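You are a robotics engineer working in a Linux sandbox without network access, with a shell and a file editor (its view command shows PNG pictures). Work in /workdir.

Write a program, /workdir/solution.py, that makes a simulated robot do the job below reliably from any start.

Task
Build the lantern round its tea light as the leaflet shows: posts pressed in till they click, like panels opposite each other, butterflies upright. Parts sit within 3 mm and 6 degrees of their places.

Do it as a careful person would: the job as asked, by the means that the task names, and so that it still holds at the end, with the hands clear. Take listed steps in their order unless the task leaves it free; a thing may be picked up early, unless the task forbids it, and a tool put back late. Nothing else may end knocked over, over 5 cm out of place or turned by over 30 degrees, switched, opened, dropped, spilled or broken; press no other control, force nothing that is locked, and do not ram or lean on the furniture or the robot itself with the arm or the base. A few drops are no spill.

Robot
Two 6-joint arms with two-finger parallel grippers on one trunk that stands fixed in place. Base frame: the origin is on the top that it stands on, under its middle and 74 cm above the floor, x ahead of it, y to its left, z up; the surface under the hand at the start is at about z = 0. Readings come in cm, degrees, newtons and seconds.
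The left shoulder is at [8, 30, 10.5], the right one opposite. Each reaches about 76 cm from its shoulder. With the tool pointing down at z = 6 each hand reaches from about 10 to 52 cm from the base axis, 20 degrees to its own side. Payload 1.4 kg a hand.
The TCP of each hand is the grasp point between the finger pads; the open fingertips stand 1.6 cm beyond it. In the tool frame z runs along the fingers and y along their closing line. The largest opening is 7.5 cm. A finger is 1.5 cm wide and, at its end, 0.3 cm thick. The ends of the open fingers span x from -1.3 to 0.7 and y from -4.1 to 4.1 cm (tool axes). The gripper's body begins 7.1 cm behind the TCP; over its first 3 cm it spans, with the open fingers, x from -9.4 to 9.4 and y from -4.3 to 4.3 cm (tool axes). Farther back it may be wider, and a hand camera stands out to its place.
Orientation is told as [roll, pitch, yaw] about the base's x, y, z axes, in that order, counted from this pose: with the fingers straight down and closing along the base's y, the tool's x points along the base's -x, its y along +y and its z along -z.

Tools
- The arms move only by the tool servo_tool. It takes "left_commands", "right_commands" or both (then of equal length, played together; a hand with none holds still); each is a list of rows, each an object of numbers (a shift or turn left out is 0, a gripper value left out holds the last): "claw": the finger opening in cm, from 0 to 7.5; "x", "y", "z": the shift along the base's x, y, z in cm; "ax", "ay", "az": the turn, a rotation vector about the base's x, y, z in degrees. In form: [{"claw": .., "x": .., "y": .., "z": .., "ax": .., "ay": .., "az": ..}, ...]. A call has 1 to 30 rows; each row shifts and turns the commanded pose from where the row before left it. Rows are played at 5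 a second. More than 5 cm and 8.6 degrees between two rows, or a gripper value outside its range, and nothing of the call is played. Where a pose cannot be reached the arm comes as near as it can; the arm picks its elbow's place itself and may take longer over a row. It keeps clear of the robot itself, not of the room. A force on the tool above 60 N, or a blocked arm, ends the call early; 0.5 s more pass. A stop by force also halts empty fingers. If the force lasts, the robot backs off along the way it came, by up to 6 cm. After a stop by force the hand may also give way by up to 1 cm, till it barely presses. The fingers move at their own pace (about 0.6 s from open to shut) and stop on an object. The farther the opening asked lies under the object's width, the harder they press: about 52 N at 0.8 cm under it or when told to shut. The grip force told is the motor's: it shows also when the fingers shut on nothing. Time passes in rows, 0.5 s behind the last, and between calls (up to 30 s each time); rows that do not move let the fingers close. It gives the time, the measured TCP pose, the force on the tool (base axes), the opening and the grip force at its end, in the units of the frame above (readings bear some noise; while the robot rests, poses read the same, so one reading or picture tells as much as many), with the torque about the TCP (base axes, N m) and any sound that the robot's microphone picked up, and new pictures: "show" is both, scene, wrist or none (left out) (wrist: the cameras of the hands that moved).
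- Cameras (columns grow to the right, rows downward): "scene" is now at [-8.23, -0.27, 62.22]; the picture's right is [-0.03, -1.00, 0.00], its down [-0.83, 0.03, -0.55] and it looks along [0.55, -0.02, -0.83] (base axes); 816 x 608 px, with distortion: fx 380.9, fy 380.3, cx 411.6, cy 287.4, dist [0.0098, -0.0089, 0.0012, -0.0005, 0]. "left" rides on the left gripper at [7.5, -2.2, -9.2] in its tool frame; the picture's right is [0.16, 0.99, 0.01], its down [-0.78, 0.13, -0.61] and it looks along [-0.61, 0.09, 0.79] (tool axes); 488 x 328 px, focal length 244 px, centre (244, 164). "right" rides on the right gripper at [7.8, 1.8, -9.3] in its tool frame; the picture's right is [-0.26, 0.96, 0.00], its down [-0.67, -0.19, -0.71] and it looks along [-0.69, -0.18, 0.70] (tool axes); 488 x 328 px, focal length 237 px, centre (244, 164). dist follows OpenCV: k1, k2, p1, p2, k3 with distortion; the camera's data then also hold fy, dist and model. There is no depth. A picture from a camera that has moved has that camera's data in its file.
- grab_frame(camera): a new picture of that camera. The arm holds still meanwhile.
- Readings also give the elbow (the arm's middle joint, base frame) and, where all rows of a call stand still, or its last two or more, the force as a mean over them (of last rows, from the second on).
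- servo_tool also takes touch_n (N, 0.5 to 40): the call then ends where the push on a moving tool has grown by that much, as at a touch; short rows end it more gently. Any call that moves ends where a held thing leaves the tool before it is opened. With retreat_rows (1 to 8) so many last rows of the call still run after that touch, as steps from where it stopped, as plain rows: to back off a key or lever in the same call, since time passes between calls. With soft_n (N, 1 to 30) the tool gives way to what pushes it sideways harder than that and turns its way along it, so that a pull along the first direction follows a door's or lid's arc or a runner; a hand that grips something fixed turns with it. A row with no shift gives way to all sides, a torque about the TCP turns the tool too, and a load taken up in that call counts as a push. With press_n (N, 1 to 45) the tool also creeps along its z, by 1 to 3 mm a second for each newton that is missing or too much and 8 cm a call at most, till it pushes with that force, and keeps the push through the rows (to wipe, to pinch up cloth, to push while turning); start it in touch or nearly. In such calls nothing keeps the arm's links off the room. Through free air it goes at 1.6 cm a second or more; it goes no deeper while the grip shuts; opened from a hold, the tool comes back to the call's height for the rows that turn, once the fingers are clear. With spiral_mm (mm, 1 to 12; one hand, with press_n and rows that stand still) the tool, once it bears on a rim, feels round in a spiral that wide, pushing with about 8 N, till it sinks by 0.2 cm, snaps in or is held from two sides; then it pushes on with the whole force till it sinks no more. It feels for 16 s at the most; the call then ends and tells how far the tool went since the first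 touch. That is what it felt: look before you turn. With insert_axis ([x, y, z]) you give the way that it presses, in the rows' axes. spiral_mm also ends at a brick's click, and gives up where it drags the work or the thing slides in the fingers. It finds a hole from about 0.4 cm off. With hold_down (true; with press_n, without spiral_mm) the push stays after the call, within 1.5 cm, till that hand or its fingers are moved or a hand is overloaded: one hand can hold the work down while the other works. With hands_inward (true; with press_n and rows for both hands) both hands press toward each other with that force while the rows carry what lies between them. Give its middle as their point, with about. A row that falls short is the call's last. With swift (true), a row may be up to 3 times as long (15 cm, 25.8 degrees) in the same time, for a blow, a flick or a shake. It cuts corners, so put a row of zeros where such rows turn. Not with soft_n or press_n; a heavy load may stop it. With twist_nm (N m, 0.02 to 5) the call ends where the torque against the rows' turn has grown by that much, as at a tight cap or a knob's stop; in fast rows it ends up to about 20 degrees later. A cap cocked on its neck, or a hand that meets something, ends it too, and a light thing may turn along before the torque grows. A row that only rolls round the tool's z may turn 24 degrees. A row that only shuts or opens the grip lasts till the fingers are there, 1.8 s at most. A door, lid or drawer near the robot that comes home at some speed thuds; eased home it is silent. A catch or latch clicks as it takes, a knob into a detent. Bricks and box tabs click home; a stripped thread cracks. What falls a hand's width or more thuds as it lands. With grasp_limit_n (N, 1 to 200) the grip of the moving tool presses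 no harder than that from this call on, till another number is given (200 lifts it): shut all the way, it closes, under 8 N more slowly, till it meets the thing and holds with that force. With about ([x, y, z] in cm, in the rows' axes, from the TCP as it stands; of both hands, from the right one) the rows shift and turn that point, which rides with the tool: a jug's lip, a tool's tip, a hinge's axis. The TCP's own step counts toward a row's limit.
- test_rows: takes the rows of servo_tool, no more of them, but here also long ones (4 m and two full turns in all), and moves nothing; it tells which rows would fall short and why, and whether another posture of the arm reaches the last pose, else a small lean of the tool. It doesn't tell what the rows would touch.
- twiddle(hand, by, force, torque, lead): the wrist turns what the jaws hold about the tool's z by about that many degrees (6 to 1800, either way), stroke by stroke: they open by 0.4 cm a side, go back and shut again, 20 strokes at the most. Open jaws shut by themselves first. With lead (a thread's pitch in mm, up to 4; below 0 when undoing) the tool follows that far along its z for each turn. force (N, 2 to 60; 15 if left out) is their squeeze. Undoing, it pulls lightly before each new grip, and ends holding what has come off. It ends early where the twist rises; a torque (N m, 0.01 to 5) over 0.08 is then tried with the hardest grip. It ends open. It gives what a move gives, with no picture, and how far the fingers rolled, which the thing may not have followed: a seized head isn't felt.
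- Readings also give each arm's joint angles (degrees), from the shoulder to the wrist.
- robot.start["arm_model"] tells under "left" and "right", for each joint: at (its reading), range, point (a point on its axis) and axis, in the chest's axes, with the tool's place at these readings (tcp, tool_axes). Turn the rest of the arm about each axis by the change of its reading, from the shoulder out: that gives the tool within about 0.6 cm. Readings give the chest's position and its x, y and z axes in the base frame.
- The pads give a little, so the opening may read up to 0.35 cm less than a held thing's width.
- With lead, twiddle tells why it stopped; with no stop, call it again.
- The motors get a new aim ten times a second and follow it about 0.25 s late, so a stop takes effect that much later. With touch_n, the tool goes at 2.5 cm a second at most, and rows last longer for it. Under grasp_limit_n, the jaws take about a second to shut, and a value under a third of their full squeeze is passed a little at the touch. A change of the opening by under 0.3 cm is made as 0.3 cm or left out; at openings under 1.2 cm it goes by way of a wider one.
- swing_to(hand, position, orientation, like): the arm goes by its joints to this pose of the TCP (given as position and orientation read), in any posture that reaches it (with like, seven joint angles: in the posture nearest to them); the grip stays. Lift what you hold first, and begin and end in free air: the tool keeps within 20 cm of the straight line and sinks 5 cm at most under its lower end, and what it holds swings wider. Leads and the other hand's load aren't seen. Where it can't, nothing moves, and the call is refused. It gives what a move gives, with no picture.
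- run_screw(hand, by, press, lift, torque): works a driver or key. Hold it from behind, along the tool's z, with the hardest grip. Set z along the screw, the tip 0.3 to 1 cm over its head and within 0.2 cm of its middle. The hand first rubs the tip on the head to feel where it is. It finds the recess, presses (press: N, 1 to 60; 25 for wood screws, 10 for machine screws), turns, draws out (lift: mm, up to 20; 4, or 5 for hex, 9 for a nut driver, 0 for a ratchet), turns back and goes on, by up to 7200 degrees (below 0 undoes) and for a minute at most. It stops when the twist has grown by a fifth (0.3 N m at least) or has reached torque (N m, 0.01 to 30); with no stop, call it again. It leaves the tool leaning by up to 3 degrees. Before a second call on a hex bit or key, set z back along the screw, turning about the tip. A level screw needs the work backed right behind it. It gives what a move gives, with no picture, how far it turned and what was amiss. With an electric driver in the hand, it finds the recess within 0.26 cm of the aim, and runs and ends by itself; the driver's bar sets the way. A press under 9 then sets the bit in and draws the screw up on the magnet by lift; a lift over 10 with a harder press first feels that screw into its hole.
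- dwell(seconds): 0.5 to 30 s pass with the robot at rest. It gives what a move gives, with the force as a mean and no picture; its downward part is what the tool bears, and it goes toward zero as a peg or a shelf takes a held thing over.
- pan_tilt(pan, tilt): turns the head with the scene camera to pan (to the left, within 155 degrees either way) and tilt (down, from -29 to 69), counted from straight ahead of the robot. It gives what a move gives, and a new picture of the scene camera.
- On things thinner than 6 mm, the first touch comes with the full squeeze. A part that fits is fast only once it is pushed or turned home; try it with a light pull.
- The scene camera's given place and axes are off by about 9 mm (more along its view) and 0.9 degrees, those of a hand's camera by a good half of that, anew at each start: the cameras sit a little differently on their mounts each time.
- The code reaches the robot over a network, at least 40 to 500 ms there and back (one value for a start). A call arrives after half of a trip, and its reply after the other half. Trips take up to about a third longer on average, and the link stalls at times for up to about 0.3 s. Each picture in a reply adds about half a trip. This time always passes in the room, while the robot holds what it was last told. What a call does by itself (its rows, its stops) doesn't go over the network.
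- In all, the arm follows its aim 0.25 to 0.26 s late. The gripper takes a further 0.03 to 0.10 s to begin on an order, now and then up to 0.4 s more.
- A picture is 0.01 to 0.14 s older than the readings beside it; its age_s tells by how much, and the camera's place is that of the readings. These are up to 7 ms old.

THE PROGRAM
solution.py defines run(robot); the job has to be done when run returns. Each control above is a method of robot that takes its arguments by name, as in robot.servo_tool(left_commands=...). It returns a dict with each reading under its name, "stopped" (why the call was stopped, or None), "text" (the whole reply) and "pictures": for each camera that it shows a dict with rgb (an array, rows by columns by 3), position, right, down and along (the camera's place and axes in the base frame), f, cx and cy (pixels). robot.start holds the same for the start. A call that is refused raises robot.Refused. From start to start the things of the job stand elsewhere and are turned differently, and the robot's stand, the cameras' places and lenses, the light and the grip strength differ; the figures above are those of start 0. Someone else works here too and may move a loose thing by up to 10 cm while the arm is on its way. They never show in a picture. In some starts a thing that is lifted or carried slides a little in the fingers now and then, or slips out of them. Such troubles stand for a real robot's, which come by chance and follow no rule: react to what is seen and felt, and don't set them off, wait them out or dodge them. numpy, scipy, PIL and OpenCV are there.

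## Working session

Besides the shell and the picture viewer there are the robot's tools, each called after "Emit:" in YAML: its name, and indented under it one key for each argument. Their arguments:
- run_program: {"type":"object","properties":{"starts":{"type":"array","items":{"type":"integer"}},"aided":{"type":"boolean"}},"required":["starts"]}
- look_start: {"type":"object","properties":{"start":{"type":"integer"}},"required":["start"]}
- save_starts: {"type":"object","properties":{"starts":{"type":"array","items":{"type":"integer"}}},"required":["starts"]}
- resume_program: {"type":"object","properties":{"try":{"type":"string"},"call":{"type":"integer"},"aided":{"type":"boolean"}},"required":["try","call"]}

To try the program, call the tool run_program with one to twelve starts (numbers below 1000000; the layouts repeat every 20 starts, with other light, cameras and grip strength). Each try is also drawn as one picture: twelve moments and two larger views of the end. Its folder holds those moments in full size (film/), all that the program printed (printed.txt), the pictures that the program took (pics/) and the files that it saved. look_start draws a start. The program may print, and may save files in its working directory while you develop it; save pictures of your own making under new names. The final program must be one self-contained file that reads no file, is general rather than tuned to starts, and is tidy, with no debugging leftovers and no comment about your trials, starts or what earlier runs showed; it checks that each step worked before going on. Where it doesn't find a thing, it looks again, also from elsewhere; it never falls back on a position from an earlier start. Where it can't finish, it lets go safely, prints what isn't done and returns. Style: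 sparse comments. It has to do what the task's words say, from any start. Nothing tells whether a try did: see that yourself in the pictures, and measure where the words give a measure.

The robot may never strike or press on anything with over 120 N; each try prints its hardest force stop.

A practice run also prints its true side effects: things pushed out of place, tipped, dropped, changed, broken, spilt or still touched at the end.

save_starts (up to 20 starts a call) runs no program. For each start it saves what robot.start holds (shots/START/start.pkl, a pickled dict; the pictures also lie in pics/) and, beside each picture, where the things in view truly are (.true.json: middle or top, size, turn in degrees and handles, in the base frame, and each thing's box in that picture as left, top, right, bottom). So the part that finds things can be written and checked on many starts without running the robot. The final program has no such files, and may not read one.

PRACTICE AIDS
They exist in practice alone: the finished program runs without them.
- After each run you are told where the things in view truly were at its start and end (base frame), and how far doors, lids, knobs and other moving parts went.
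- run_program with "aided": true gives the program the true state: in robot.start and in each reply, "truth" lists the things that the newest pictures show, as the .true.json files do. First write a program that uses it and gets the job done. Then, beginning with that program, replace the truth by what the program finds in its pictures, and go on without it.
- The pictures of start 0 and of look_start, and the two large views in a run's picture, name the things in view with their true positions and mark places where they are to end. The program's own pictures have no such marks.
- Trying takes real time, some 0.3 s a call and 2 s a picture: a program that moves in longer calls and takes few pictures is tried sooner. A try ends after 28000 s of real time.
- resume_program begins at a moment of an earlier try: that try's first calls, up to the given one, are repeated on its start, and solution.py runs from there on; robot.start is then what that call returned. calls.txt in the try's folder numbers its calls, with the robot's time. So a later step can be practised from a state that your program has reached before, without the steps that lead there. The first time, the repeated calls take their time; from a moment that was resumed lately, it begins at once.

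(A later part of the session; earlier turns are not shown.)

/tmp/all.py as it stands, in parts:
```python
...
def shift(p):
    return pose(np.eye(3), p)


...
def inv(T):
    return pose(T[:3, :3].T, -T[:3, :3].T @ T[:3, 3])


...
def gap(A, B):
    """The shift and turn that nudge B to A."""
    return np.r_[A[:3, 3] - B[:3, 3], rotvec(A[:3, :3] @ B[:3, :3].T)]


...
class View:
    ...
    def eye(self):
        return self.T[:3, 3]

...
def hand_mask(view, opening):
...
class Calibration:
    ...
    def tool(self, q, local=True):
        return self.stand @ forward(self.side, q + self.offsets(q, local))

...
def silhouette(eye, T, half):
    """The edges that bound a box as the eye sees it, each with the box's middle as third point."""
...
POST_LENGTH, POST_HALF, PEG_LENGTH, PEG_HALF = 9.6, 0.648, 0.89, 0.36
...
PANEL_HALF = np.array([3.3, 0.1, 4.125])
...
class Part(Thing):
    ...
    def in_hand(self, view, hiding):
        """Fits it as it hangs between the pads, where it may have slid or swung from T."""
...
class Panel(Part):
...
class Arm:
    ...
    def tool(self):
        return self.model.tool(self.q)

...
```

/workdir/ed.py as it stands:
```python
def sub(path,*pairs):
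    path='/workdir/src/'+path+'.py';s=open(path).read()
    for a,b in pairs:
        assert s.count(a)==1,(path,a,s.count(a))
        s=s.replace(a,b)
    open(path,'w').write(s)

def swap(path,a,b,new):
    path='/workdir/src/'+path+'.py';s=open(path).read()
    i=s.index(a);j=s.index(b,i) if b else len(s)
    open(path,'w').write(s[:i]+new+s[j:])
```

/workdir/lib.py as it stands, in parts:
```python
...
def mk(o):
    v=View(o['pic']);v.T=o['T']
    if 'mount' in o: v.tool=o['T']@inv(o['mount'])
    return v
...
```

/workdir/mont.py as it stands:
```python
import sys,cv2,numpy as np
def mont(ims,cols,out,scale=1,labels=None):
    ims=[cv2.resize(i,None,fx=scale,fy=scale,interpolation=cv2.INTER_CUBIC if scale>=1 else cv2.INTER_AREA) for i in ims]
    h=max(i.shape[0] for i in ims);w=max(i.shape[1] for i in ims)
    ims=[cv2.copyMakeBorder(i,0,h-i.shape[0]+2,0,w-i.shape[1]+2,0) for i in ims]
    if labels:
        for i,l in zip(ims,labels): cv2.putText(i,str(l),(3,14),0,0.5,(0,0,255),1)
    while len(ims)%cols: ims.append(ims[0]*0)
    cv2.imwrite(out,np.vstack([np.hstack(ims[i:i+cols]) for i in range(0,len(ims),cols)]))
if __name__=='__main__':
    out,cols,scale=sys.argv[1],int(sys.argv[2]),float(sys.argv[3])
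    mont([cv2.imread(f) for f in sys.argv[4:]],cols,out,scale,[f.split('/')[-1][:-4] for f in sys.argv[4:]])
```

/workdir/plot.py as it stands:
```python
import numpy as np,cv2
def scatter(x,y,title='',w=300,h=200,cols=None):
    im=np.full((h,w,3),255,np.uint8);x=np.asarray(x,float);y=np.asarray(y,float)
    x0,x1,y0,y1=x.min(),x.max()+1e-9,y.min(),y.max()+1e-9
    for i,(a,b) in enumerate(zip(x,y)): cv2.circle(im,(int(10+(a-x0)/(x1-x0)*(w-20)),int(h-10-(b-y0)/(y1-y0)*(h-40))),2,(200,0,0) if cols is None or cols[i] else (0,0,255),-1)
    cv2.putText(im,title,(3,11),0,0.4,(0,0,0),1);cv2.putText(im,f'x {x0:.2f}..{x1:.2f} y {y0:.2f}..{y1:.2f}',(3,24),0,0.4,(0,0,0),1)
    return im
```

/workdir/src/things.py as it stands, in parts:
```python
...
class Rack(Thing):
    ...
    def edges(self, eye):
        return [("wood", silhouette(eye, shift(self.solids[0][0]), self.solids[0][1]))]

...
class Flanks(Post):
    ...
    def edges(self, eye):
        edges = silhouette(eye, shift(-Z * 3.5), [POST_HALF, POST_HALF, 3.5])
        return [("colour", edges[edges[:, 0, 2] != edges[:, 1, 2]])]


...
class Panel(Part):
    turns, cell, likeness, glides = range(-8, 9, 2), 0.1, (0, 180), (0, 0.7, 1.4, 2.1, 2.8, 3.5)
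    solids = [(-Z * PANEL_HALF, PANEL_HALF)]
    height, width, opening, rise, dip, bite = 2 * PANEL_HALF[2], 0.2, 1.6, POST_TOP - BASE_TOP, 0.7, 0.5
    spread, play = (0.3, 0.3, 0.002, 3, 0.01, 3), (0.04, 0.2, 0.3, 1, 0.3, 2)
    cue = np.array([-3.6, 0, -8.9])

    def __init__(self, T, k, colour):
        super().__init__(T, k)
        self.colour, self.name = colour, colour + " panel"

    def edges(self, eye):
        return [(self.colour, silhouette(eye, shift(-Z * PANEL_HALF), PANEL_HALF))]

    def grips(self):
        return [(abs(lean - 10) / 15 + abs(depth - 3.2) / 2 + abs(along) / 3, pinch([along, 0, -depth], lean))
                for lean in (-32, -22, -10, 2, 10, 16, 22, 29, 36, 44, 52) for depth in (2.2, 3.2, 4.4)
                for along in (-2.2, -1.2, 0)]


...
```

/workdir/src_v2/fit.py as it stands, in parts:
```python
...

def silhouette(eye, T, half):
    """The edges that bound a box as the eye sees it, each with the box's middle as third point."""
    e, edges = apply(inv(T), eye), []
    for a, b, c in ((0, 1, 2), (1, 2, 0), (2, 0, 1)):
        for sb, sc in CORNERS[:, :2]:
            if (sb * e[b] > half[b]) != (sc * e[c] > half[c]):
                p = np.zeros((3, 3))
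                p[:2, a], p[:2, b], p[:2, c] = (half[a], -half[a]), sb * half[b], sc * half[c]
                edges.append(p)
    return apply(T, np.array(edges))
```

```bash
cd /workdir && cat src/calib.py; cat lib.py t32.py t33.py v4.py s1.py s2.py seg.sh
```

```text
# ---------------------------------------------------------------- where an arm truly is


def read_pose(reply, hand):
    R = Rotation.from_euler("xyz", reply[hand + "_orientation"], degrees=True).as_matrix()
    return pose(R @ DOWN, reply[hand + "_position"])


def carry(arm):
    """How a small shift and turn look from a point that lies arm away."""
    A = np.eye(6)
    A[:3, 3:] = np.radians(np.cross(np.eye(3), arm)).T
    return A


def finger_edges(opening):
    edges = []
    for s in (1, -1):
        tip, knee, root, nail, heel, back = np.array(
            [[0.51, 0.28, 1.53], [0.587, 0.734, -1.24], [0.59, 2.313, -5], [0.51, 0, 1.53],
             [-0.85, 0.02, 1.14], [-4.46, 0.21, -3]]) * [1, s, 1] + Y * s * opening / 2
        edges += [[tip, knee, tip + Y * s], [knee, root, knee + Y * s], [nail, tip, tip + Z]]
        edges += [[heel, back, heel - Y * s]] * (opening > 2.5)
    return np.array(edges)


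def hand_mask(view, opening):
    mask = np.zeros((view.h, view.w), np.uint8)
    blade = np.array([[0.55, 0, 1.6], [0.55, 0.3, 1.6], [-0.5, 0, 1.6], [0.6, 0.75, -1.2], [-7.5, 0.4, -7], [0.6, 0, -7]])
    heel = np.array([[0.6, 0.75, -1.2], [0.6, 2.4, -5], [0.7, 2.7, -7.2], [0.6, 0, -7], [0.6, 0, -1.2]])
    parts = [part * [1, s, 1] + Y * s * opening / 2 for part in (blade, heel) for s in (1, -1)]
    for part in parts + [[[0.9, y, z] for y in (-6.5, 6.5) for z in (-6.7, -12)]]:
        cv2.fillConvexPoly(mask, cv2.convexHull(view.project(apply(view.tool, part)).round().astype(np.int32)), 1)
    return grow(mask, 2).astype(np.float32)


class Calibration:
    """Joint offsets, camera mount, stand and wrist sag, filtered from the hand camera's true poses."""

    SPREAD = np.r_[1.5, 0.6, 0.7, 3, 3, 3, [0.6] * 3, [0.4] * 3, 2.5, 2.5, 1, 0.3, 0.6, 1.5, 0.012, 0.012]
    SLOP = np.array([0.1, 0.05, 0.05, 0.1, 0.1, 0.08])

    def __init__(self, side, mount):
        self.side, self.told_mount = side, mount
        self.x = np.r_[np.zeros(16), -0.9, 0, 0.035, 0.05]
        self.P = np.diag(self.SPREAD ** 2)
        self.play, self.backlash = np.zeros(6), np.array([0.14, 0.05, 0.03, 0.03, 0.08, 0.08])
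        self.local = np.zeros((3, 6))
        self.fixes = 0

    @property
    def mount(self):
        return nudge(self.told_mount, self.x[6:12])

    @property
    def stand(self):
        return pose(rot(self.x[15:18]), self.x[12:15])

    def see_fingers(self, view, opening):
        """Learns the camera's mount from the fingers' outline; tells whether it was seen."""
        kept, view.T = view.T, np.eye(4)
        grey = view.colour.mean(2)
        x = self.x[6:12].copy()

        def edges(m):
            return apply(inv(nudge(self.told_mount, m)), finger_edges(opening))

        rough = Sight(view, edges, blur(np.minimum(grey, 115), 2.0))
        rough.lay(x)
        steps = np.mgrid[-10:11, -10:11, -10:11].reshape(3, -1).T * 0.17
        uv = view.project(rough.points(x)[::2] - (steps @ self.told_mount[:3, :3])[:, None])
        x[:3] += steps[np.argmax(rough.slopes(uv, rough.normal[::2]).sum(1))]
        fit = Fit([Sight(view, lambda m: edges(np.r_[m, x[3:]]), grey)], x[:3], [1] * 3, (4, 2))
        fit = Fit([Sight(view, edges, grey)], np.r_[fit.x, x[3:]], [1] * 6, (2, 1.5, 1.5))
        view.T = kept
        if fit.share < 0.7:
            return False
        gain = self.P[:, 6:12] @ np.linalg.inv(self.P[6:12, 6:12] + 4 * fit.cover + np.eye(6) * 0.03 ** 2)
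        self.x += gain @ (fit.x - self.x[6:12])
        self.P -= gain @ self.P[6:12]
        return True

    def moved(self, dq):
        self.play = np.clip(self.play - dq, -self.backlash, self.backlash)

    def learn_backlash(self, q, surprise):
        flank = self.play / self.backlash
        if norm(q - self.local[0]) < 6:
            crossed = flank - self.local[2]
            trace("play", crossed, surprise, self.backlash)
            self.backlash = np.clip(self.backlash + crossed * np.clip(surprise, -0.4, 0.4) / 12, 0.01, 0.3)
            self.play = flank * self.backlash

    def levers(self, q):
        places, turns, T = chain(self.side, q)
        return (turns * np.cross(apply(T, [-3, 0, -11]) - places, -Z)).sum(1)[3:5]

    def offsets(self, q, local=True):
        d = self.x[:6] + self.play
        d[3:5] += self.x[18:] * self.levers(q)
        return d + local * self.local[1] * np.exp(-(norm(q - self.local[0]) / 40) ** 2)

    def tool(self, q, local=True):
        return self.stand @ forward(self.side, q + self.offsets(q, local))

    def joints(self, T):
        q = inverse(self.side, inv(self.stand) @ T)
        return None if q is None else q - self.offsets(q - self.x[:6])

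    def camera(self, q):
        """The camera's pose and how it changes with the unknowns."""
        tool = self.tool(q, False)
        T = tool @ self.mount
        J = np.zeros((6, 20))
        J[:, :6] = (carry(T[:3, 3] - tool[:3, 3]) @ np.kron(np.eye(2), self.stand[:3, :3])
                    @ jacobian(self.side, q + self.offsets(q, False)))
        J[:, 6:12] = np.kron(np.eye(2), tool[:3, :3])
        J[:, 12:18] = carry(T[:3, 3] - self.x[12:15])
        J[:, 18:] = J[:, 3:5] * self.levers(q)
        return T, J

    def place(self, view, q, mat, landmark=None):
        """Gives the view its true pose and learns from it; tells whether the grid was read."""
        T, J = self.camera(q)
        slop = (J[:, :6] * self.SLOP ** 2) @ J[:, :6].T + np.eye(6) * 0.025 ** 2
        view.T = T
        grid, found = Grid(view), None
        leans = [(0, 0)] + [(a, b) for a in (-4, 4) for b in (-4, 4)] * (self.fixes < 3)
        for a, b in leans:
            found = grid.locate(inv(mat) @ nudge(T, np.r_[0, 0, 0, a, b, 0]))
            if found is not None:
                break
        view.located = False
        if found is not None:
            turn = np.kron(np.eye(2), mat[:3, :3])
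            seen, noise = mat @ found[0], turn @ np.linalg.inv(found[1] + np.eye(6)) @ turn.T
            view.T, view.tool = seen, seen @ inv(self.mount)
            cells = landmark(view) if landmark else np.zeros(3)
            if cells is not None:
                seen = shift(cells) @ seen
                e = gap(seen, T)
                view.located = e @ np.linalg.solve(J @ self.P @ J.T + slop + noise, e) < 150
        if view.located:
            before = self.x.copy()
            doubt = max(1.0, e @ np.linalg.solve(J @ self.P @ J.T + slop + noise, e) / 10) ** 2
            doubt *= 1 if norm(q - self.local[0]) > 10 else 30
            for _ in range(3):
                gain = self.P @ J.T @ np.linalg.inv(J @ self.P @ J.T + doubt * (slop + noise))
                self.x = before + gain @ (gap(seen, T) + J @ (self.x - before))
                T, J = self.camera(q)
            keep = np.eye(20) - gain @ J
            self.P = keep @ self.P @ keep.T + doubt * gain @ (slop + noise) @ gain.T
            T = nudge(T, slop @ np.linalg.solve(slop + noise, gap(seen, T)))
            true = inverse(self.side, inv(self.stand) @ T @ inv(self.mount))
            if true is not None:
                self.learn_backlash(q, true - q - self.offsets(q))
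                self.local = np.array([q, true - q - self.offsets(q, False), self.play / self.backlash])
            self.fixes += 1
        view.tool = self.tool(q)
        view.T = view.tool @ self.mount
        return view.located


exec(''.join(open(f'/workdir/src/{n}.py').read() for n in ('kin','view','calib','fit','things','arm','job','dev')))
import pickle,time,json,glob,os,sys
from mont import mont
from plot import scatter
np.set_printoptions(linewidth=200,suppress=True,precision=2)
def mk(o):
    v=View(o['pic']);v.T=o['T']
    if 'mount' in o: v.tool=o['T']@inv(o['mount'])
    return v
def crop(v,c,hw,hh,k,segs=(),pts=(),gain=1.0,cols=None):
    M=np.array([[k,0,(hw-c[0])*k],[0,k,(hh-c[1])*k]],float)
    im=cv2.warpAffine(np.clip(v.rgb[...,::-1]*gain,0,255).astype(np.uint8),M,(int(2*hw*k),int(2*hh*k)),flags=cv2.INTER_CUBIC)
    f=lambda uv:tuple(np.clip((M@np.r_[uv,1])*16,-1e6,1e6).astype(int).tolist())
    for s in segs:
        a,b=v.project(np.array(s));cv2.line(im,f(a),f(b),(0,0,255),1,cv2.LINE_AA,4)
    for p in pts: cv2.circle(im,f(p),16,(0,255,255),-1,cv2.LINE_AA,4)
    return im
def scene(s):
    st=pickle.load(open(f'/workdir/shots/{s}/start.pkl','rb'));v=View(st['pictures']['scene']);g=Grid(v);M=upright([0,0,0],g.heading());v.T=M@g.locate(inv(M)@v.T)[0]
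    return v,json.load(open(f'/workdir/shots/{s}/pics/000_scene.true.json'))['things']
SHOTS=sorted(int(d) for d in os.listdir('/workdir/shots') if os.path.exists(f'/workdir/shots/{d}/start.pkl'))
from lib import *
# collects held views of all parts with the pick hold and the true offset in the part's frame
D=[]
for r in sorted(glob.glob('runs/01[7-9]_*')):
    L=pickle.load(open(r+'/log.pkl','rb'));b=None;held={};name=None
    for l in open(r+'/out.txt'):
        if l.startswith('view'): v=int(l.split()[1])
        if l.startswith('PLAN'): name=l.split()[1];first=None
        if l.startswith(('gauge','slide')):
            while 'q' not in L[v]: v-=1
            first=first or v;held[v]=(name,first)
    for i,o in enumerate(L):
        if not o.get('truth'): continue
        b=([t for t in o['truth'] if t['name'].endswith('base')]+[b])[0]
        if i not in held: continue
        name,first=held[i];hold=L[first]['hold'];v=mk(o);lan=[t for t in L[i+1]['things'] if t[0]=='Lantern'][0];k=lan[3];T=v.tool@hold
        h={'post':4.8,'teal':4.125,'purple':4.125,'roof':2.68,'tea':0.75}[name]*k;key={'tea':'light','roof':'lantern roof'}.get(name,name)
        ps=[(apply(inv(T),np.array(t['centre'])-np.r_[b['centre'][:2],b['foot_top_z'][0]]+lan[2][:3,3])+Z*h,t) for t in o['truth'] if key in t['name']]
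        if not ps: continue
        off,t=min(ps,key=lambda p:norm(p[0]))
        D.append(dict(name=f'{r[6:8]}s{r[14:]}',i=i,kind=name,first=first,o={k:o[k] for k in ('pic','T','mount','hand','open','things')},hold=hold,k=k,off=off,dtilt=t['tilt']-np.degrees(np.arccos(min(1,T[2,2])))))
pickle.dump(D,open('held.pkl','wb'));print(len(D))
from itertools import groupby
for key,g in groupby(D,lambda d:(d['name'],d['kind'],d['first'])):
    g=list(g);print(*key,len(g),g[0]['off'],g[-1]['off'],'dtilt',''.join(str(min(9,int(round(abs(d['dtilt']))))) for d in g)[:70])
from lib import *
C=[]
for r in sorted(glob.glob('runs/017_*')):
    L=pickle.load(open(r+'/log.pkl','rb'));c=[]
    for i,o in enumerate(L):
        if 'q' not in o: continue
        v=None
        ps=[t for t in o['things'] if t[0]=='Panel' and t[4]=='rack']
        if not ps: continue
        t=min(ps,key=lambda t:abs(apply(inv(t[2]),o['T'][:3,3])[1]))
        e=apply(inv(t[2]),o['T'][:3,3])+Z*4;sc=abs(e[1])/norm(e)**2
        if sc<0.02: continue
        v=mk(o);uv=v.project(apply(t[2],[[x,0,z] for x in (-3.3,3.3) for z in (0,-8)]))
        if v.inside(uv).all(): c.append((sc,r[5:]+':%d'%i,v,t))
    C+=sorted(c,key=lambda c:-c[0])[:1]
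ims=[]
for sc,n,v,t in sorted(C,key=lambda c:-c[0])[:8]:
    m=Panel(t[2],t[3],t[1].split()[0]);m.spot(v,1.3,[])
    z,x=np.mgrid[1:-9.3:-0.021,-4.5:4.5:0.021];im=np.clip(sample(v.rgb,v.project(apply(m.T,np.dstack([x,0*x,z])*t[3])))[...,::-1]*1.2,0,255).astype(np.uint8).copy()
    cv2.rectangle(im,(int(1.2/.021),int(1/.021)),(int(7.8/.021),int(9.25/.021)),(0,0,255));ims.append(im)
cv2.imwrite('v/a.png',np.vstack([np.hstack(ims[:4]),np.hstack(ims[4:8])]))
from lib import *
D=pickle.load(open('held.pkl','rb'));ims=[]
for a in sys.argv[1:]:
    n,i=a.split(':');d=[d for d in D if d['name']==n and d['i']==int(i)][0];v=mk(d['o']);k=d['k'];T=v.tool@d['hold'];m=Panel(T,k,d['kind'])
    segs=[s[:2] for f,e in m.edges(apply(inv(T),v.eye)/k) for s in apply(T,e*k)]
    pts=np.vstack([v.project(np.linspace(*s,14)) for s in segs]);c=(pts.min(0)+pts.max(0))/2
    im=crop(v,c,37,120,4,pts=pts,gain=1.3);cv2.putText(im,a,(5,25),0,0.9,(0,0,255),2);ims.append(im)
cv2.imwrite('v/a.png',np.hstack(ims))
import sys,glob,re
# per-step summary of a batch
for d in sorted(glob.glob(f'runs/{sys.argv[1]}_*')):
    o=[];t0=0;dips=0;v=0;pl='';sl=[]
    for l in open(d+'/out.txt'):
        if l.startswith('view'): v=l.split()[1]
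        if l.startswith('DIP'): dips+=1
        if l.startswith('PLAN'): pl=('L' if 'left' in l else 'R')+str(round(float(l.split()[-1])))
        if l.startswith('slide') and abs(float(l.split()[1]))>0.27: sl.append(l.split()[1])
        if l.startswith('gauge'):
            g=[float(x) for x in re.findall(r'-?\d+\.?\d*',l)]
            if g[0]>=0.6 and (max(map(abs,g[2:5]))>0.3 or abs(g[6])>3): sl.append(f'g{v}:{g[2]:.1f},{g[4]:.1f},{g[6]:.0f}')
        if l.startswith('DONE'):
            t=float(l.split()[-1]);o.append(f"{l.split()[1][:4]}@{v} {pl} {t-t0:.0f}s/{dips}"+(' '+' '.join(sl[:4]) if sl else ''));t0=t;dips=0;sl=[]
        if l.startswith(('TROUBLE','STOP','Trace')): o.append(f'!!{v}:'+l.strip()[:70])
    print(d[5:],' | '.join(o))
import sys,glob,re,numpy as np
np.set_printoptions(linewidth=200,suppress=True,precision=1)
kind=sys.argv[2];G=[];M=[]
for d in sorted(glob.glob(f'runs/{sys.argv[1]}_*')):
    o=''
    for l in open(d+'/out.txt'):
        f=lambda:[float(x) for x in l[l.index('[')+1:l.index(']')].split()]
        if l.startswith('PLAN'): arm='L' if 'left' in l else 'R';n=0
        if l.startswith('HOVER'): h=f()
        if l.startswith('DIP') and kind in l:
            g=f();ok=g[2]<(-2.5 if kind=='post' else -5);(G if ok else M).append(h[:3]+g[:3]+[arm=='L']);n+=1
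            if n<7: o+=(f' {arm}' if n==1 else '')+f" {h[0]:.1f},{h[1]:.1f}>{g[0]:.1f},{g[1]:.1f},{g[2]:.1f}"+(' OK |' if ok else '')
    if len(sys.argv)>3: print(d[14:],o)
G=np.array(G);M=np.array(M)
for a in (0,1): print('RL'[a],'in',(G[:,6]==a).sum(),G[G[:,6]==a].mean(0),G[G[:,6]==a].std(0),'miss',(M[:,6]==a).sum(),M[M[:,6]==a].mean(0),M[M[:,6]==a].std(0))
#!/bin/bash
# seg.sh run from to [exclude-pattern]
awk "/^view $2 /{p=1} /^view $3 /{p=0} p" runs/$1/out.txt | grep -v "^play${4:+\\|$4}" | sed -E 's/ +/ /g; s/\[ /[/g' | cut -c1-130 | awk '/^view/{printf "\n%s%s%s ",$2,substr($3,1,1),($4=="True"?"":"?");next} {printf "%s; ",$0}'; echo
```

```bash
cd /workdir && cp -r src src_v3 && sed -i 's/^cv2.imwrite.*/ims+=[ims[0]*0]*8;cv2.imwrite("v\/a.png",np.vstack([np.hstack(ims[:3]),np.hstack(ims[3:6])]))/' t33.py && python3 t33.py
```

```text
(no output)
```

View /workdir/v/a.png

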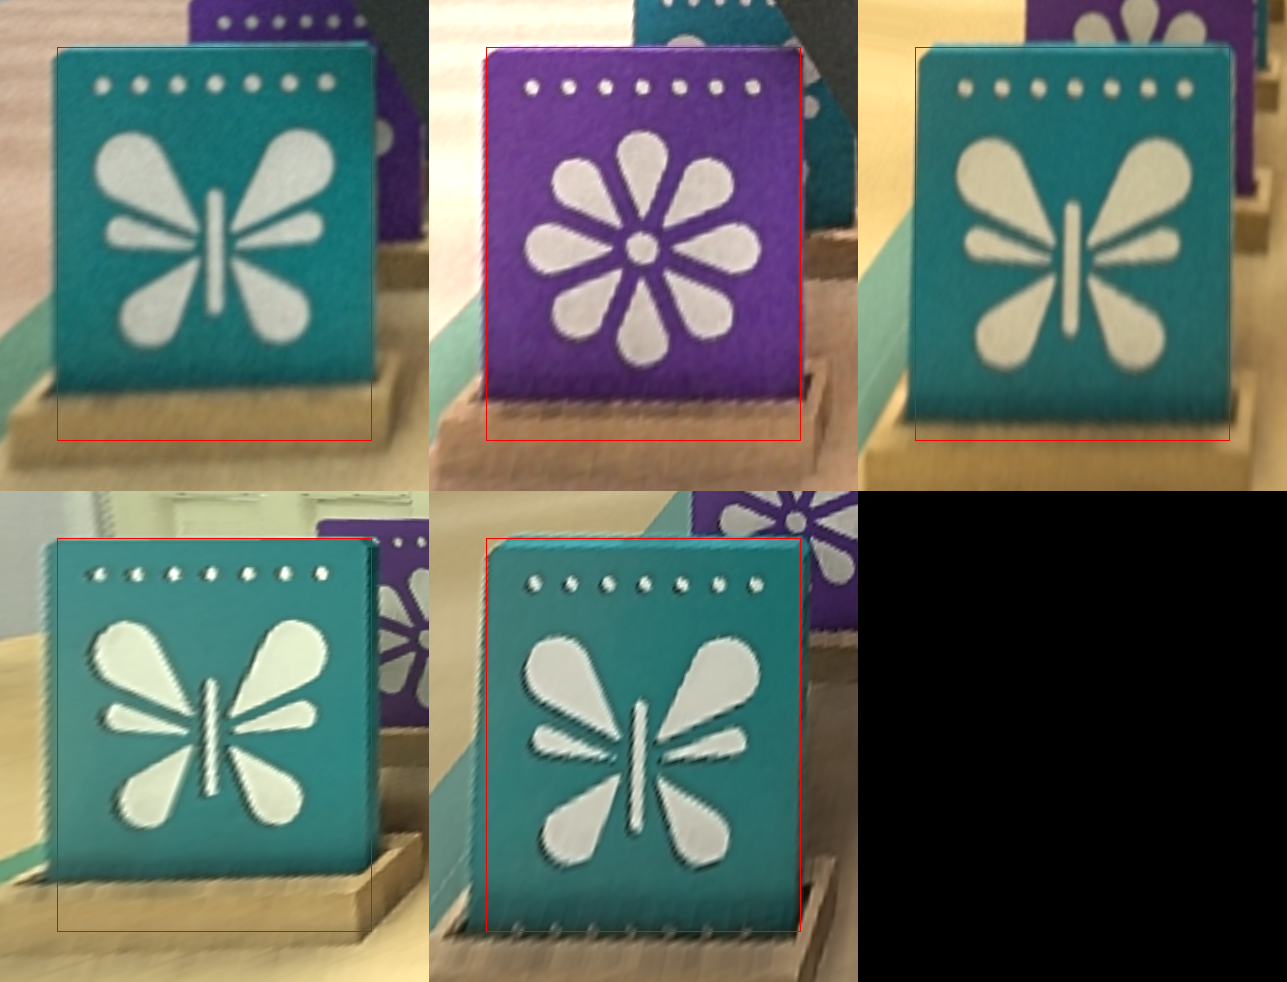

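```bash
cd /workdir && cat > e1.py <<'E'
from ed import *
swap('fit','def silhouette(',None,'''def silhouette(eye, corners):
    """The edges that bound a convex body as the eye sees it, each with the body's middle as third point."""
    middle = corners.mean(0)
    rays = (corners - eye) @ np.linalg.svd([middle - eye])[2].T
    ring = corners[cv2.convexHull(np.float32(rays[:, 1:] / rays[:, :1]), returnPoints=False).ravel()]
    return np.stack([ring, np.roll(ring, -1, 0), np.broadcast_to(middle, ring.shape)], 1)


def block(middle, half):
    return np.array(list(product((-1, 1), repeat=3))) * half + middle


''')
sub('things',('silhouette(eye, shift(self.solids[0][0]), self.solids[0][1])','silhouette(eye, block(*self.solids[0]))'),
('silhouette(eye, shift(-Z * 3.5), [POST_HALF, POST_HALF, 3.5])','silhouette(eye, block(-Z * 3.5, [POST_HALF, POST_HALF, 3.5]))'),
('silhouette(eye, shift(-Z * PANEL_HALF), PANEL_HALF)','silhouette(eye, self.CHAMFERED)'),
('''    cue = np.array([-3.6, 0, -8.9])
''','''    cue = np.array([-3.6, 0, -8.9])
    CHAMFERED = np.vstack([block(-Z * PANEL_HALF, PANEL_HALF - 0.2 * axis) for axis in (X, Z)])
'''))
E
python3 e1.py; cat > t34.py <<'E'
from lib import *
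from itertools import groupby
D=[d for d in pickle.load(open('held.pkl','rb')) if d['kind'] in('teal','purple')]
print(json.load(open('shots/0/pics/000_scene.true.json'))['things'][5:9])
def mkv(d):
    v=mk(d['o']);T,tool=v.T,v.tool;v.T,v.tool=d['o']['mount'],np.eye(4);v.hand=hand_mask(v,d['o']['open']);v.T,v.tool=T,tool;return v
G=[list(g) for _,g in groupby(D,lambda d:(d['name'],d['first']))]
for g in G:
    for d in g[:1]+g[1:3]: d['v']=mkv(d)
for ch in (0,0.2,0.3):
  Panel.CHAMFERED=np.vstack([block(-Z * PANEL_HALF, PANEL_HALF - ch * axis) for axis in (X, Z)])
  Panel.slides=(0.2,0.04,0.3,0.4,0.5,0.5)
  E=[]
  for g in G:
    o=''
    for d in g[:3]:
        v=d['v'];m=Panel(v.tool@d['hold'],d['k'],d['kind']);f=m.in_hand(v,[]);c=shift(-Z*4.125*d['k']);e=gap(inv(m.T@c)@f.T@c,np.eye(4))
        E.append(np.r_[e[:3]-d['off'],e[4],f.share]);o+=f" | {f.share:.2f} est {e[0]:5.2f} {e[2]:5.2f} sw {e[4]:4.1f} true {d['off'][0]:5.2f} {d['off'][2]:5.2f}"
    if ch==0.2: print(g[0]['name'],g[0]['i'],o)
  E=np.array(E);print(ch,np.median(E,0),np.median(np.abs(E-np.median(E,0)),0)*1.5,E.std(0))
E
python3 t34.py
```

```text
[{'name': 'white wax tea light', 'centre': [24.7, -16.5, 1.8], 'size': [3.6, 3.6, 1.5], 'yaw': 24.0, 'tilt': 0, 'foot_top_z': [1.0, 2.5], 'box': [479, 315, 501, 336]}, {'name': 'lantern roof', 'centre': [31.1, -28.0, 3.7], 'size': [9.3, 9.3, 5.3], 'yaw': -120.0, 'tilt': 0, 'foot_top_z': [1.0, 6.4], 'box': [513, 268, 577, 326]}, {'name': 'grooved post', 'centre': [23.6, 12.6, 5.1], 'size': [1.3, 1.3, 9.5], 'yaw': 153.0, 'tilt': 0, 'foot_top_z': [0.4, 9.9], 'box': [312, 307, 332, 340]}, {'name': 'grooved post', 'centre': [27.6, 12.4, 5.1], 'size': [1.3, 1.3, 9.5], 'yaw': 121.0, 'tilt': 0, 'foot_top_z': [0.4, 9.9], 'box': [316, 287, 335, 321]}]
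0 [ 0.11 -0.01  0.01 -0.1   0.86] [0.09 0.06 0.09 0.15 0.07] [0.1  0.06 0.09 1.22 0.1 ]
17s0 65  | 0.70 est -0.10 -0.03 sw  0.0 true -0.19 -0.04 | 0.91 est -0.22  0.04 sw  0.0 true -0.15  0.03 | 0.95 est -0.14  0.00 sw -0.1 true -0.18 -0.06
17s0 79  | 0.63 est  0.12  0.06 sw  0.1 true  0.08 -0.00 | 0.89 est  0.13  0.05 sw -0.0 true  0.15 -0.03 | 0.82 est  0.22  0.02 sw -0.1 true  0.12 -0.08
17s0 89  | 0.96 est  0.05  0.02 sw  0.1 true -0.06  0.04 | 0.87 est  0.05  0.02 sw  0.1 true -0.10 -0.03 | 0.84 est  0.04  0.03 sw  0.0 true -0.06  0.02
17s0 98  | 0.96 est  0.03 -0.52 sw -0.3 true -0.02 -0.53 | 0.96 est  0.09 -0.51 sw -1.7 true -0.05 -0.49 | 0.89 est  0.04 -0.52 sw -0.4 true -0.08 -0.58
17s1 84  | 0.84 est -0.11  0.04 sw  0.1 true -0.04 -0.02 | 0.86 est  0.03  0.04 sw -0.1 true  0.01  0.03 | 0.82 est  0.05 -0.02 sw -0.1 true -0.00  0.05
17s1 95  | 0.89 est  0.06  0.06 sw  0.0 true  0.02  0.12 | 0.93 est  0.06  0.06 sw  0.0 true  0.23  0.07 | 0.88 est  0.05  0.08 sw  0.1 true  0.21  0.14
17s1 104  | 0.90 est -0.10 -0.02 sw  1.8 true -0.13  0.08 | 0.84 est -0.04  0.08 sw  0.0 true -0.30  0.14 | 0.86 est -0.03  0.07 sw  0.0 true -0.30  0.07
17s1 119  | 0.71 est  0.04 -0.18 sw -0.1 true -0.07 -0.20 | 0.95 est  0.03 -0.17 sw -0.0 true  0.12 -0.20 | 0.88 est  0.02 -0.13 sw  0.0 true  0.17 -0.19
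17s16 59  | 0.70 est -0.01  0.07 sw -2.6 true  0.02 -0.07 | 0.78 est  0.24 -0.14 sw -3.7 true  0.12 -0.06 | 0.87 est  0.19 -0.13 sw -2.8 true  0.04 -0.03
17s16 70  | 0.76 est -0.01  0.01 sw -1.9 true -0.05 -0.04 | 0.82 est -0.04  0.06 sw  0.0 true -0.07 -0.05 | 0.80 est -0.19  0.07 sw -2.6 true  0.00 -0.02
17s16 79  | 0.85 est  0.01  0.14 sw -0.7 true  0.19 -0.04 | 0.84 est  0.07  0.09 sw  0.1 true  0.12 -0.05 | 0.83 est  0.10  0.17 sw -1.8 true  0.20 -0.03
17s16 91  | 0.86 est -0.03  0.11 sw -0.6 true -0.01  0.01 | 0.89 est  0.07  0.10 sw -0.1 true -0.03  0.02 | 0.93 est -0.02  0.10 sw -0.1 true -0.04 -0.01
17s2 59  | 0.84 est  0.00  0.01 sw -0.0 true  0.02 -0.06 | 0.88 est -0.05  0.14 sw  0.1 true  0.04  0.01 | 0.86 est -0.06  0.17 sw  0.1 true  0.02  0.01
17s2 68  | 0.82 est -0.08 -0.02 sw -0.0 true -0.31  0.08 | 0.78 est -0.21 -0.03 sw  0.1 true -0.26  0.03 | 0.83 est  0.02 -0.02 sw -0.0 true -0.28  0.00
17s2 77  | 0.90 est -0.11  0.21 sw -2.9 true  0.06  0.10 | 0.68 est -0.10  0.14 sw -4.0 true -0.05  0.13 | 0.65 est -0.14  0.19 sw -3.9 true -0.01  0.09
17s2 220  | 0.90 est  0.13  0.21 sw -2.5 true  0.02  0.04 | 0.95 est  0.10 -0.42 sw -0.1 true  0.11 -0.51 | 0.90 est  0.08 -0.41 sw -0.1 true  0.01 -0.51
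17s4 66  | 0.83 est  0.04 -0.16 sw -0.0 true -0.13  0.11 | 0.77 est -0.02  0.02 sw  0.0 true -0.28  0.03 | 0.82 est -0.05  0.05 sw -2.7 true -0.28  0.11
17s4 80  | 0.59 est -0.08  0.04 sw  0.1 true -0.20  0.10 | 0.66 est -0.05 -0.05 sw -0.1 true -0.19  0.05 | 0.83 est -0.13  0.02 sw -0.0 true -0.09  0.06
17s4 92  | 0.87 est -0.01  0.02 sw  0.0 true -0.05 -0.01 | 0.84 est -0.02  0.03 sw  0.1 true -0.15  0.02 | 0.84 est -0.01  0.01 sw  0.1 true -0.15  0.01
17s4 104  | 0.91 est  0.00 -0.01 sw  0.0 true -0.02  0.04 | 0.89 est -0.00 -0.01 sw  0.0 true  0.04  0.08 | 0.89 est  0.02 -0.03 sw  0.1 true  0.06  0.01
17s5 77  | 0.77 est  0.20  0.33 sw -4.9 true -0.09  0.15 | 0.85 est -0.02  0.15 sw  0.0 true -0.15  0.14 | 0.77 est  0.06  0.11 sw -0.1 true -0.12  0.12
17s5 92  | 0.48 est -0.17 -0.24 sw  4.0 true -0.01  0.03 | 0.52 est  0.09 -0.04 sw  0.0 true  0.01  0.05 | 0.59 est -0.05 -0.01 sw -0.1 true  0.03  0.04
17s5 104  | 0.89 est  0.00  0.04 sw  0.1 true  0.03  0.05 | 0.91 est  0.01  0.08 sw  0.1 true  0.05 -0.00 | 0.84 est  0.06  0.06 sw -0.0 true  0.06  0.01
17s5 120  | 0.88 est -0.03  0.05 sw  0.1 true -0.14  0.03 | 0.83 est -0.11  0.03 sw  0.2 true -0.12 -0.02 | 0.79 est -0.06  0.00 sw  0.1 true -0.15  0.05
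17s8 92  | 0.90 est -0.02 -0.33 sw -1.0 true  0.05 -0.32 | 0.82 est -0.00 -0.38 sw -0.2 true -0.06 -0.40 | 0.81 est -0.00 -0.40 sw -0.2 true -0.10 -0.40
17s8 102  | 0.85 est  0.03  0.05 sw  0.1 true  0.08 -0.05 | 0.93 est  0.05 -0.00 sw  0.0 true  0.16  0.00 | 0.94 est  0.04  0.02 sw -0.0 true  0.12  0.03
17s8 111  | 0.93 est  0.03 -0.01 sw -0.2 true -0.10  0.07 | 0.96 est  0.01 -0.00 sw -0.2 true  0.05  0.06 | 0.93 est  0.01  0.01 sw -0.3 true  0.05  0.06
17s8 148  | 0.93 est  0.07 -0.02 sw -0.0 true -0.04  0.04 | 0.83 est  0.04  0.01 sw  0.0 true -0.12 -0.02 | 0.79 est  0.03  0.02 sw -0.1 true -0.02  0.02
0.2 [ 0.04 -0.    0.01 -0.01  0.85] [0.12 0.06 0.09 0.13 0.07] [0.12 0.06 0.09 1.24 0.1 ]
0.3 [ 0.03 -0.    0.01 -0.03  0.85] [0.11 0.06 0.07 0.16 0.07] [0.12 0.07 0.08 1.09 0.1 ]
```

```bash
cd /workdir && cat > t35.py <<'E'
from lib import *
from itertools import groupby
D=pickle.load(open('held.pkl','rb'))
for key,g in groupby(D,lambda d:(d['name'],d['kind'],d['first'])):
    g=list(g)
    if min(d['off'][2] for d in g)<-0.18 or max(abs(d['dtilt']) for d in g)>1.5: print(*key,len(g),'grip',inv(g[0]['hold'])[:3,3],g[0]['off'],g[-1]['off'],'dtilt',''.join(str(min(9,int(round(abs(d['dtilt']))))) for d in g)[:40])
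E
python3 t35.py; python3 v4.py 17s16:59 17s16:61 17s2:78 17s5:77 17s5:92
```

```text
17s0 tea 13 5 grip [-0.1   0.    0.72] [-0.13  0.02  0.12] [-0.11  0.03  0.11] dtilt 22222
17s0 post 56 5 grip [-0.38  0.   -2.59] [-0.06  0.03 -0.92] [-0.13 -0.07 -1.  ] dtilt 01000
17s0 purple 98 4 grip [-0.41  0.   -1.81] [-0.02 -0.02 -0.53] [-0.06  0.03 -0.5 ] dtilt 1011
17s1 post 50 20 grip [-0.41  0.   -2.54] [-0.01 -0.35  0.03] [-0.12  0.24 -0.1 ] dtilt 01111111112102211221
17s1 purple 119 8 grip [-0.43  0.   -2.73] [-0.07 -0.07 -0.2 ] [ 0.17  0.01 -0.24] dtilt 10011010
17s13 tea 12 5 grip [-0.11  0.    0.68] [-0.09 -0.04  0.2 ] [-0.1  -0.05  0.21] dtilt 00004
17s2 post 33 4 grip [-0.38  0.   -2.56] [ 0.26  0.05 -0.11] [ 0.21 -0.02 -0.29] dtilt 0100
17s2 purple 77 134 grip [-0.43  0.   -4.11] [0.06 0.02 0.1 ] [ 0.13  0.1  -0.98] dtilt 0000101000100001000000100101101100101100
17s2 purple 220 4 grip [-0.41  0.   -1.87] [ 0.02 -0.02  0.04] [ 0.05 -0.1  -0.44] dtilt 0111
17s5 tea 12 9 grip [0.45 0.   0.71] [ 0.04 -0.12  0.01] [ 0.04 -0.03  0.09] dtilt 000031111
17s8 post 59 24 grip [-0.37  0.   -2.54] [ 0.13 -0.18 -1.4 ] [-0.03  0.09 -1.72] dtilt 000001110101100001111001
17s8 teal 92 6 grip [-0.38  0.   -2.89] [ 0.05 -0.12 -0.32] [-0.13  0.02 -0.35] dtilt 111222
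```

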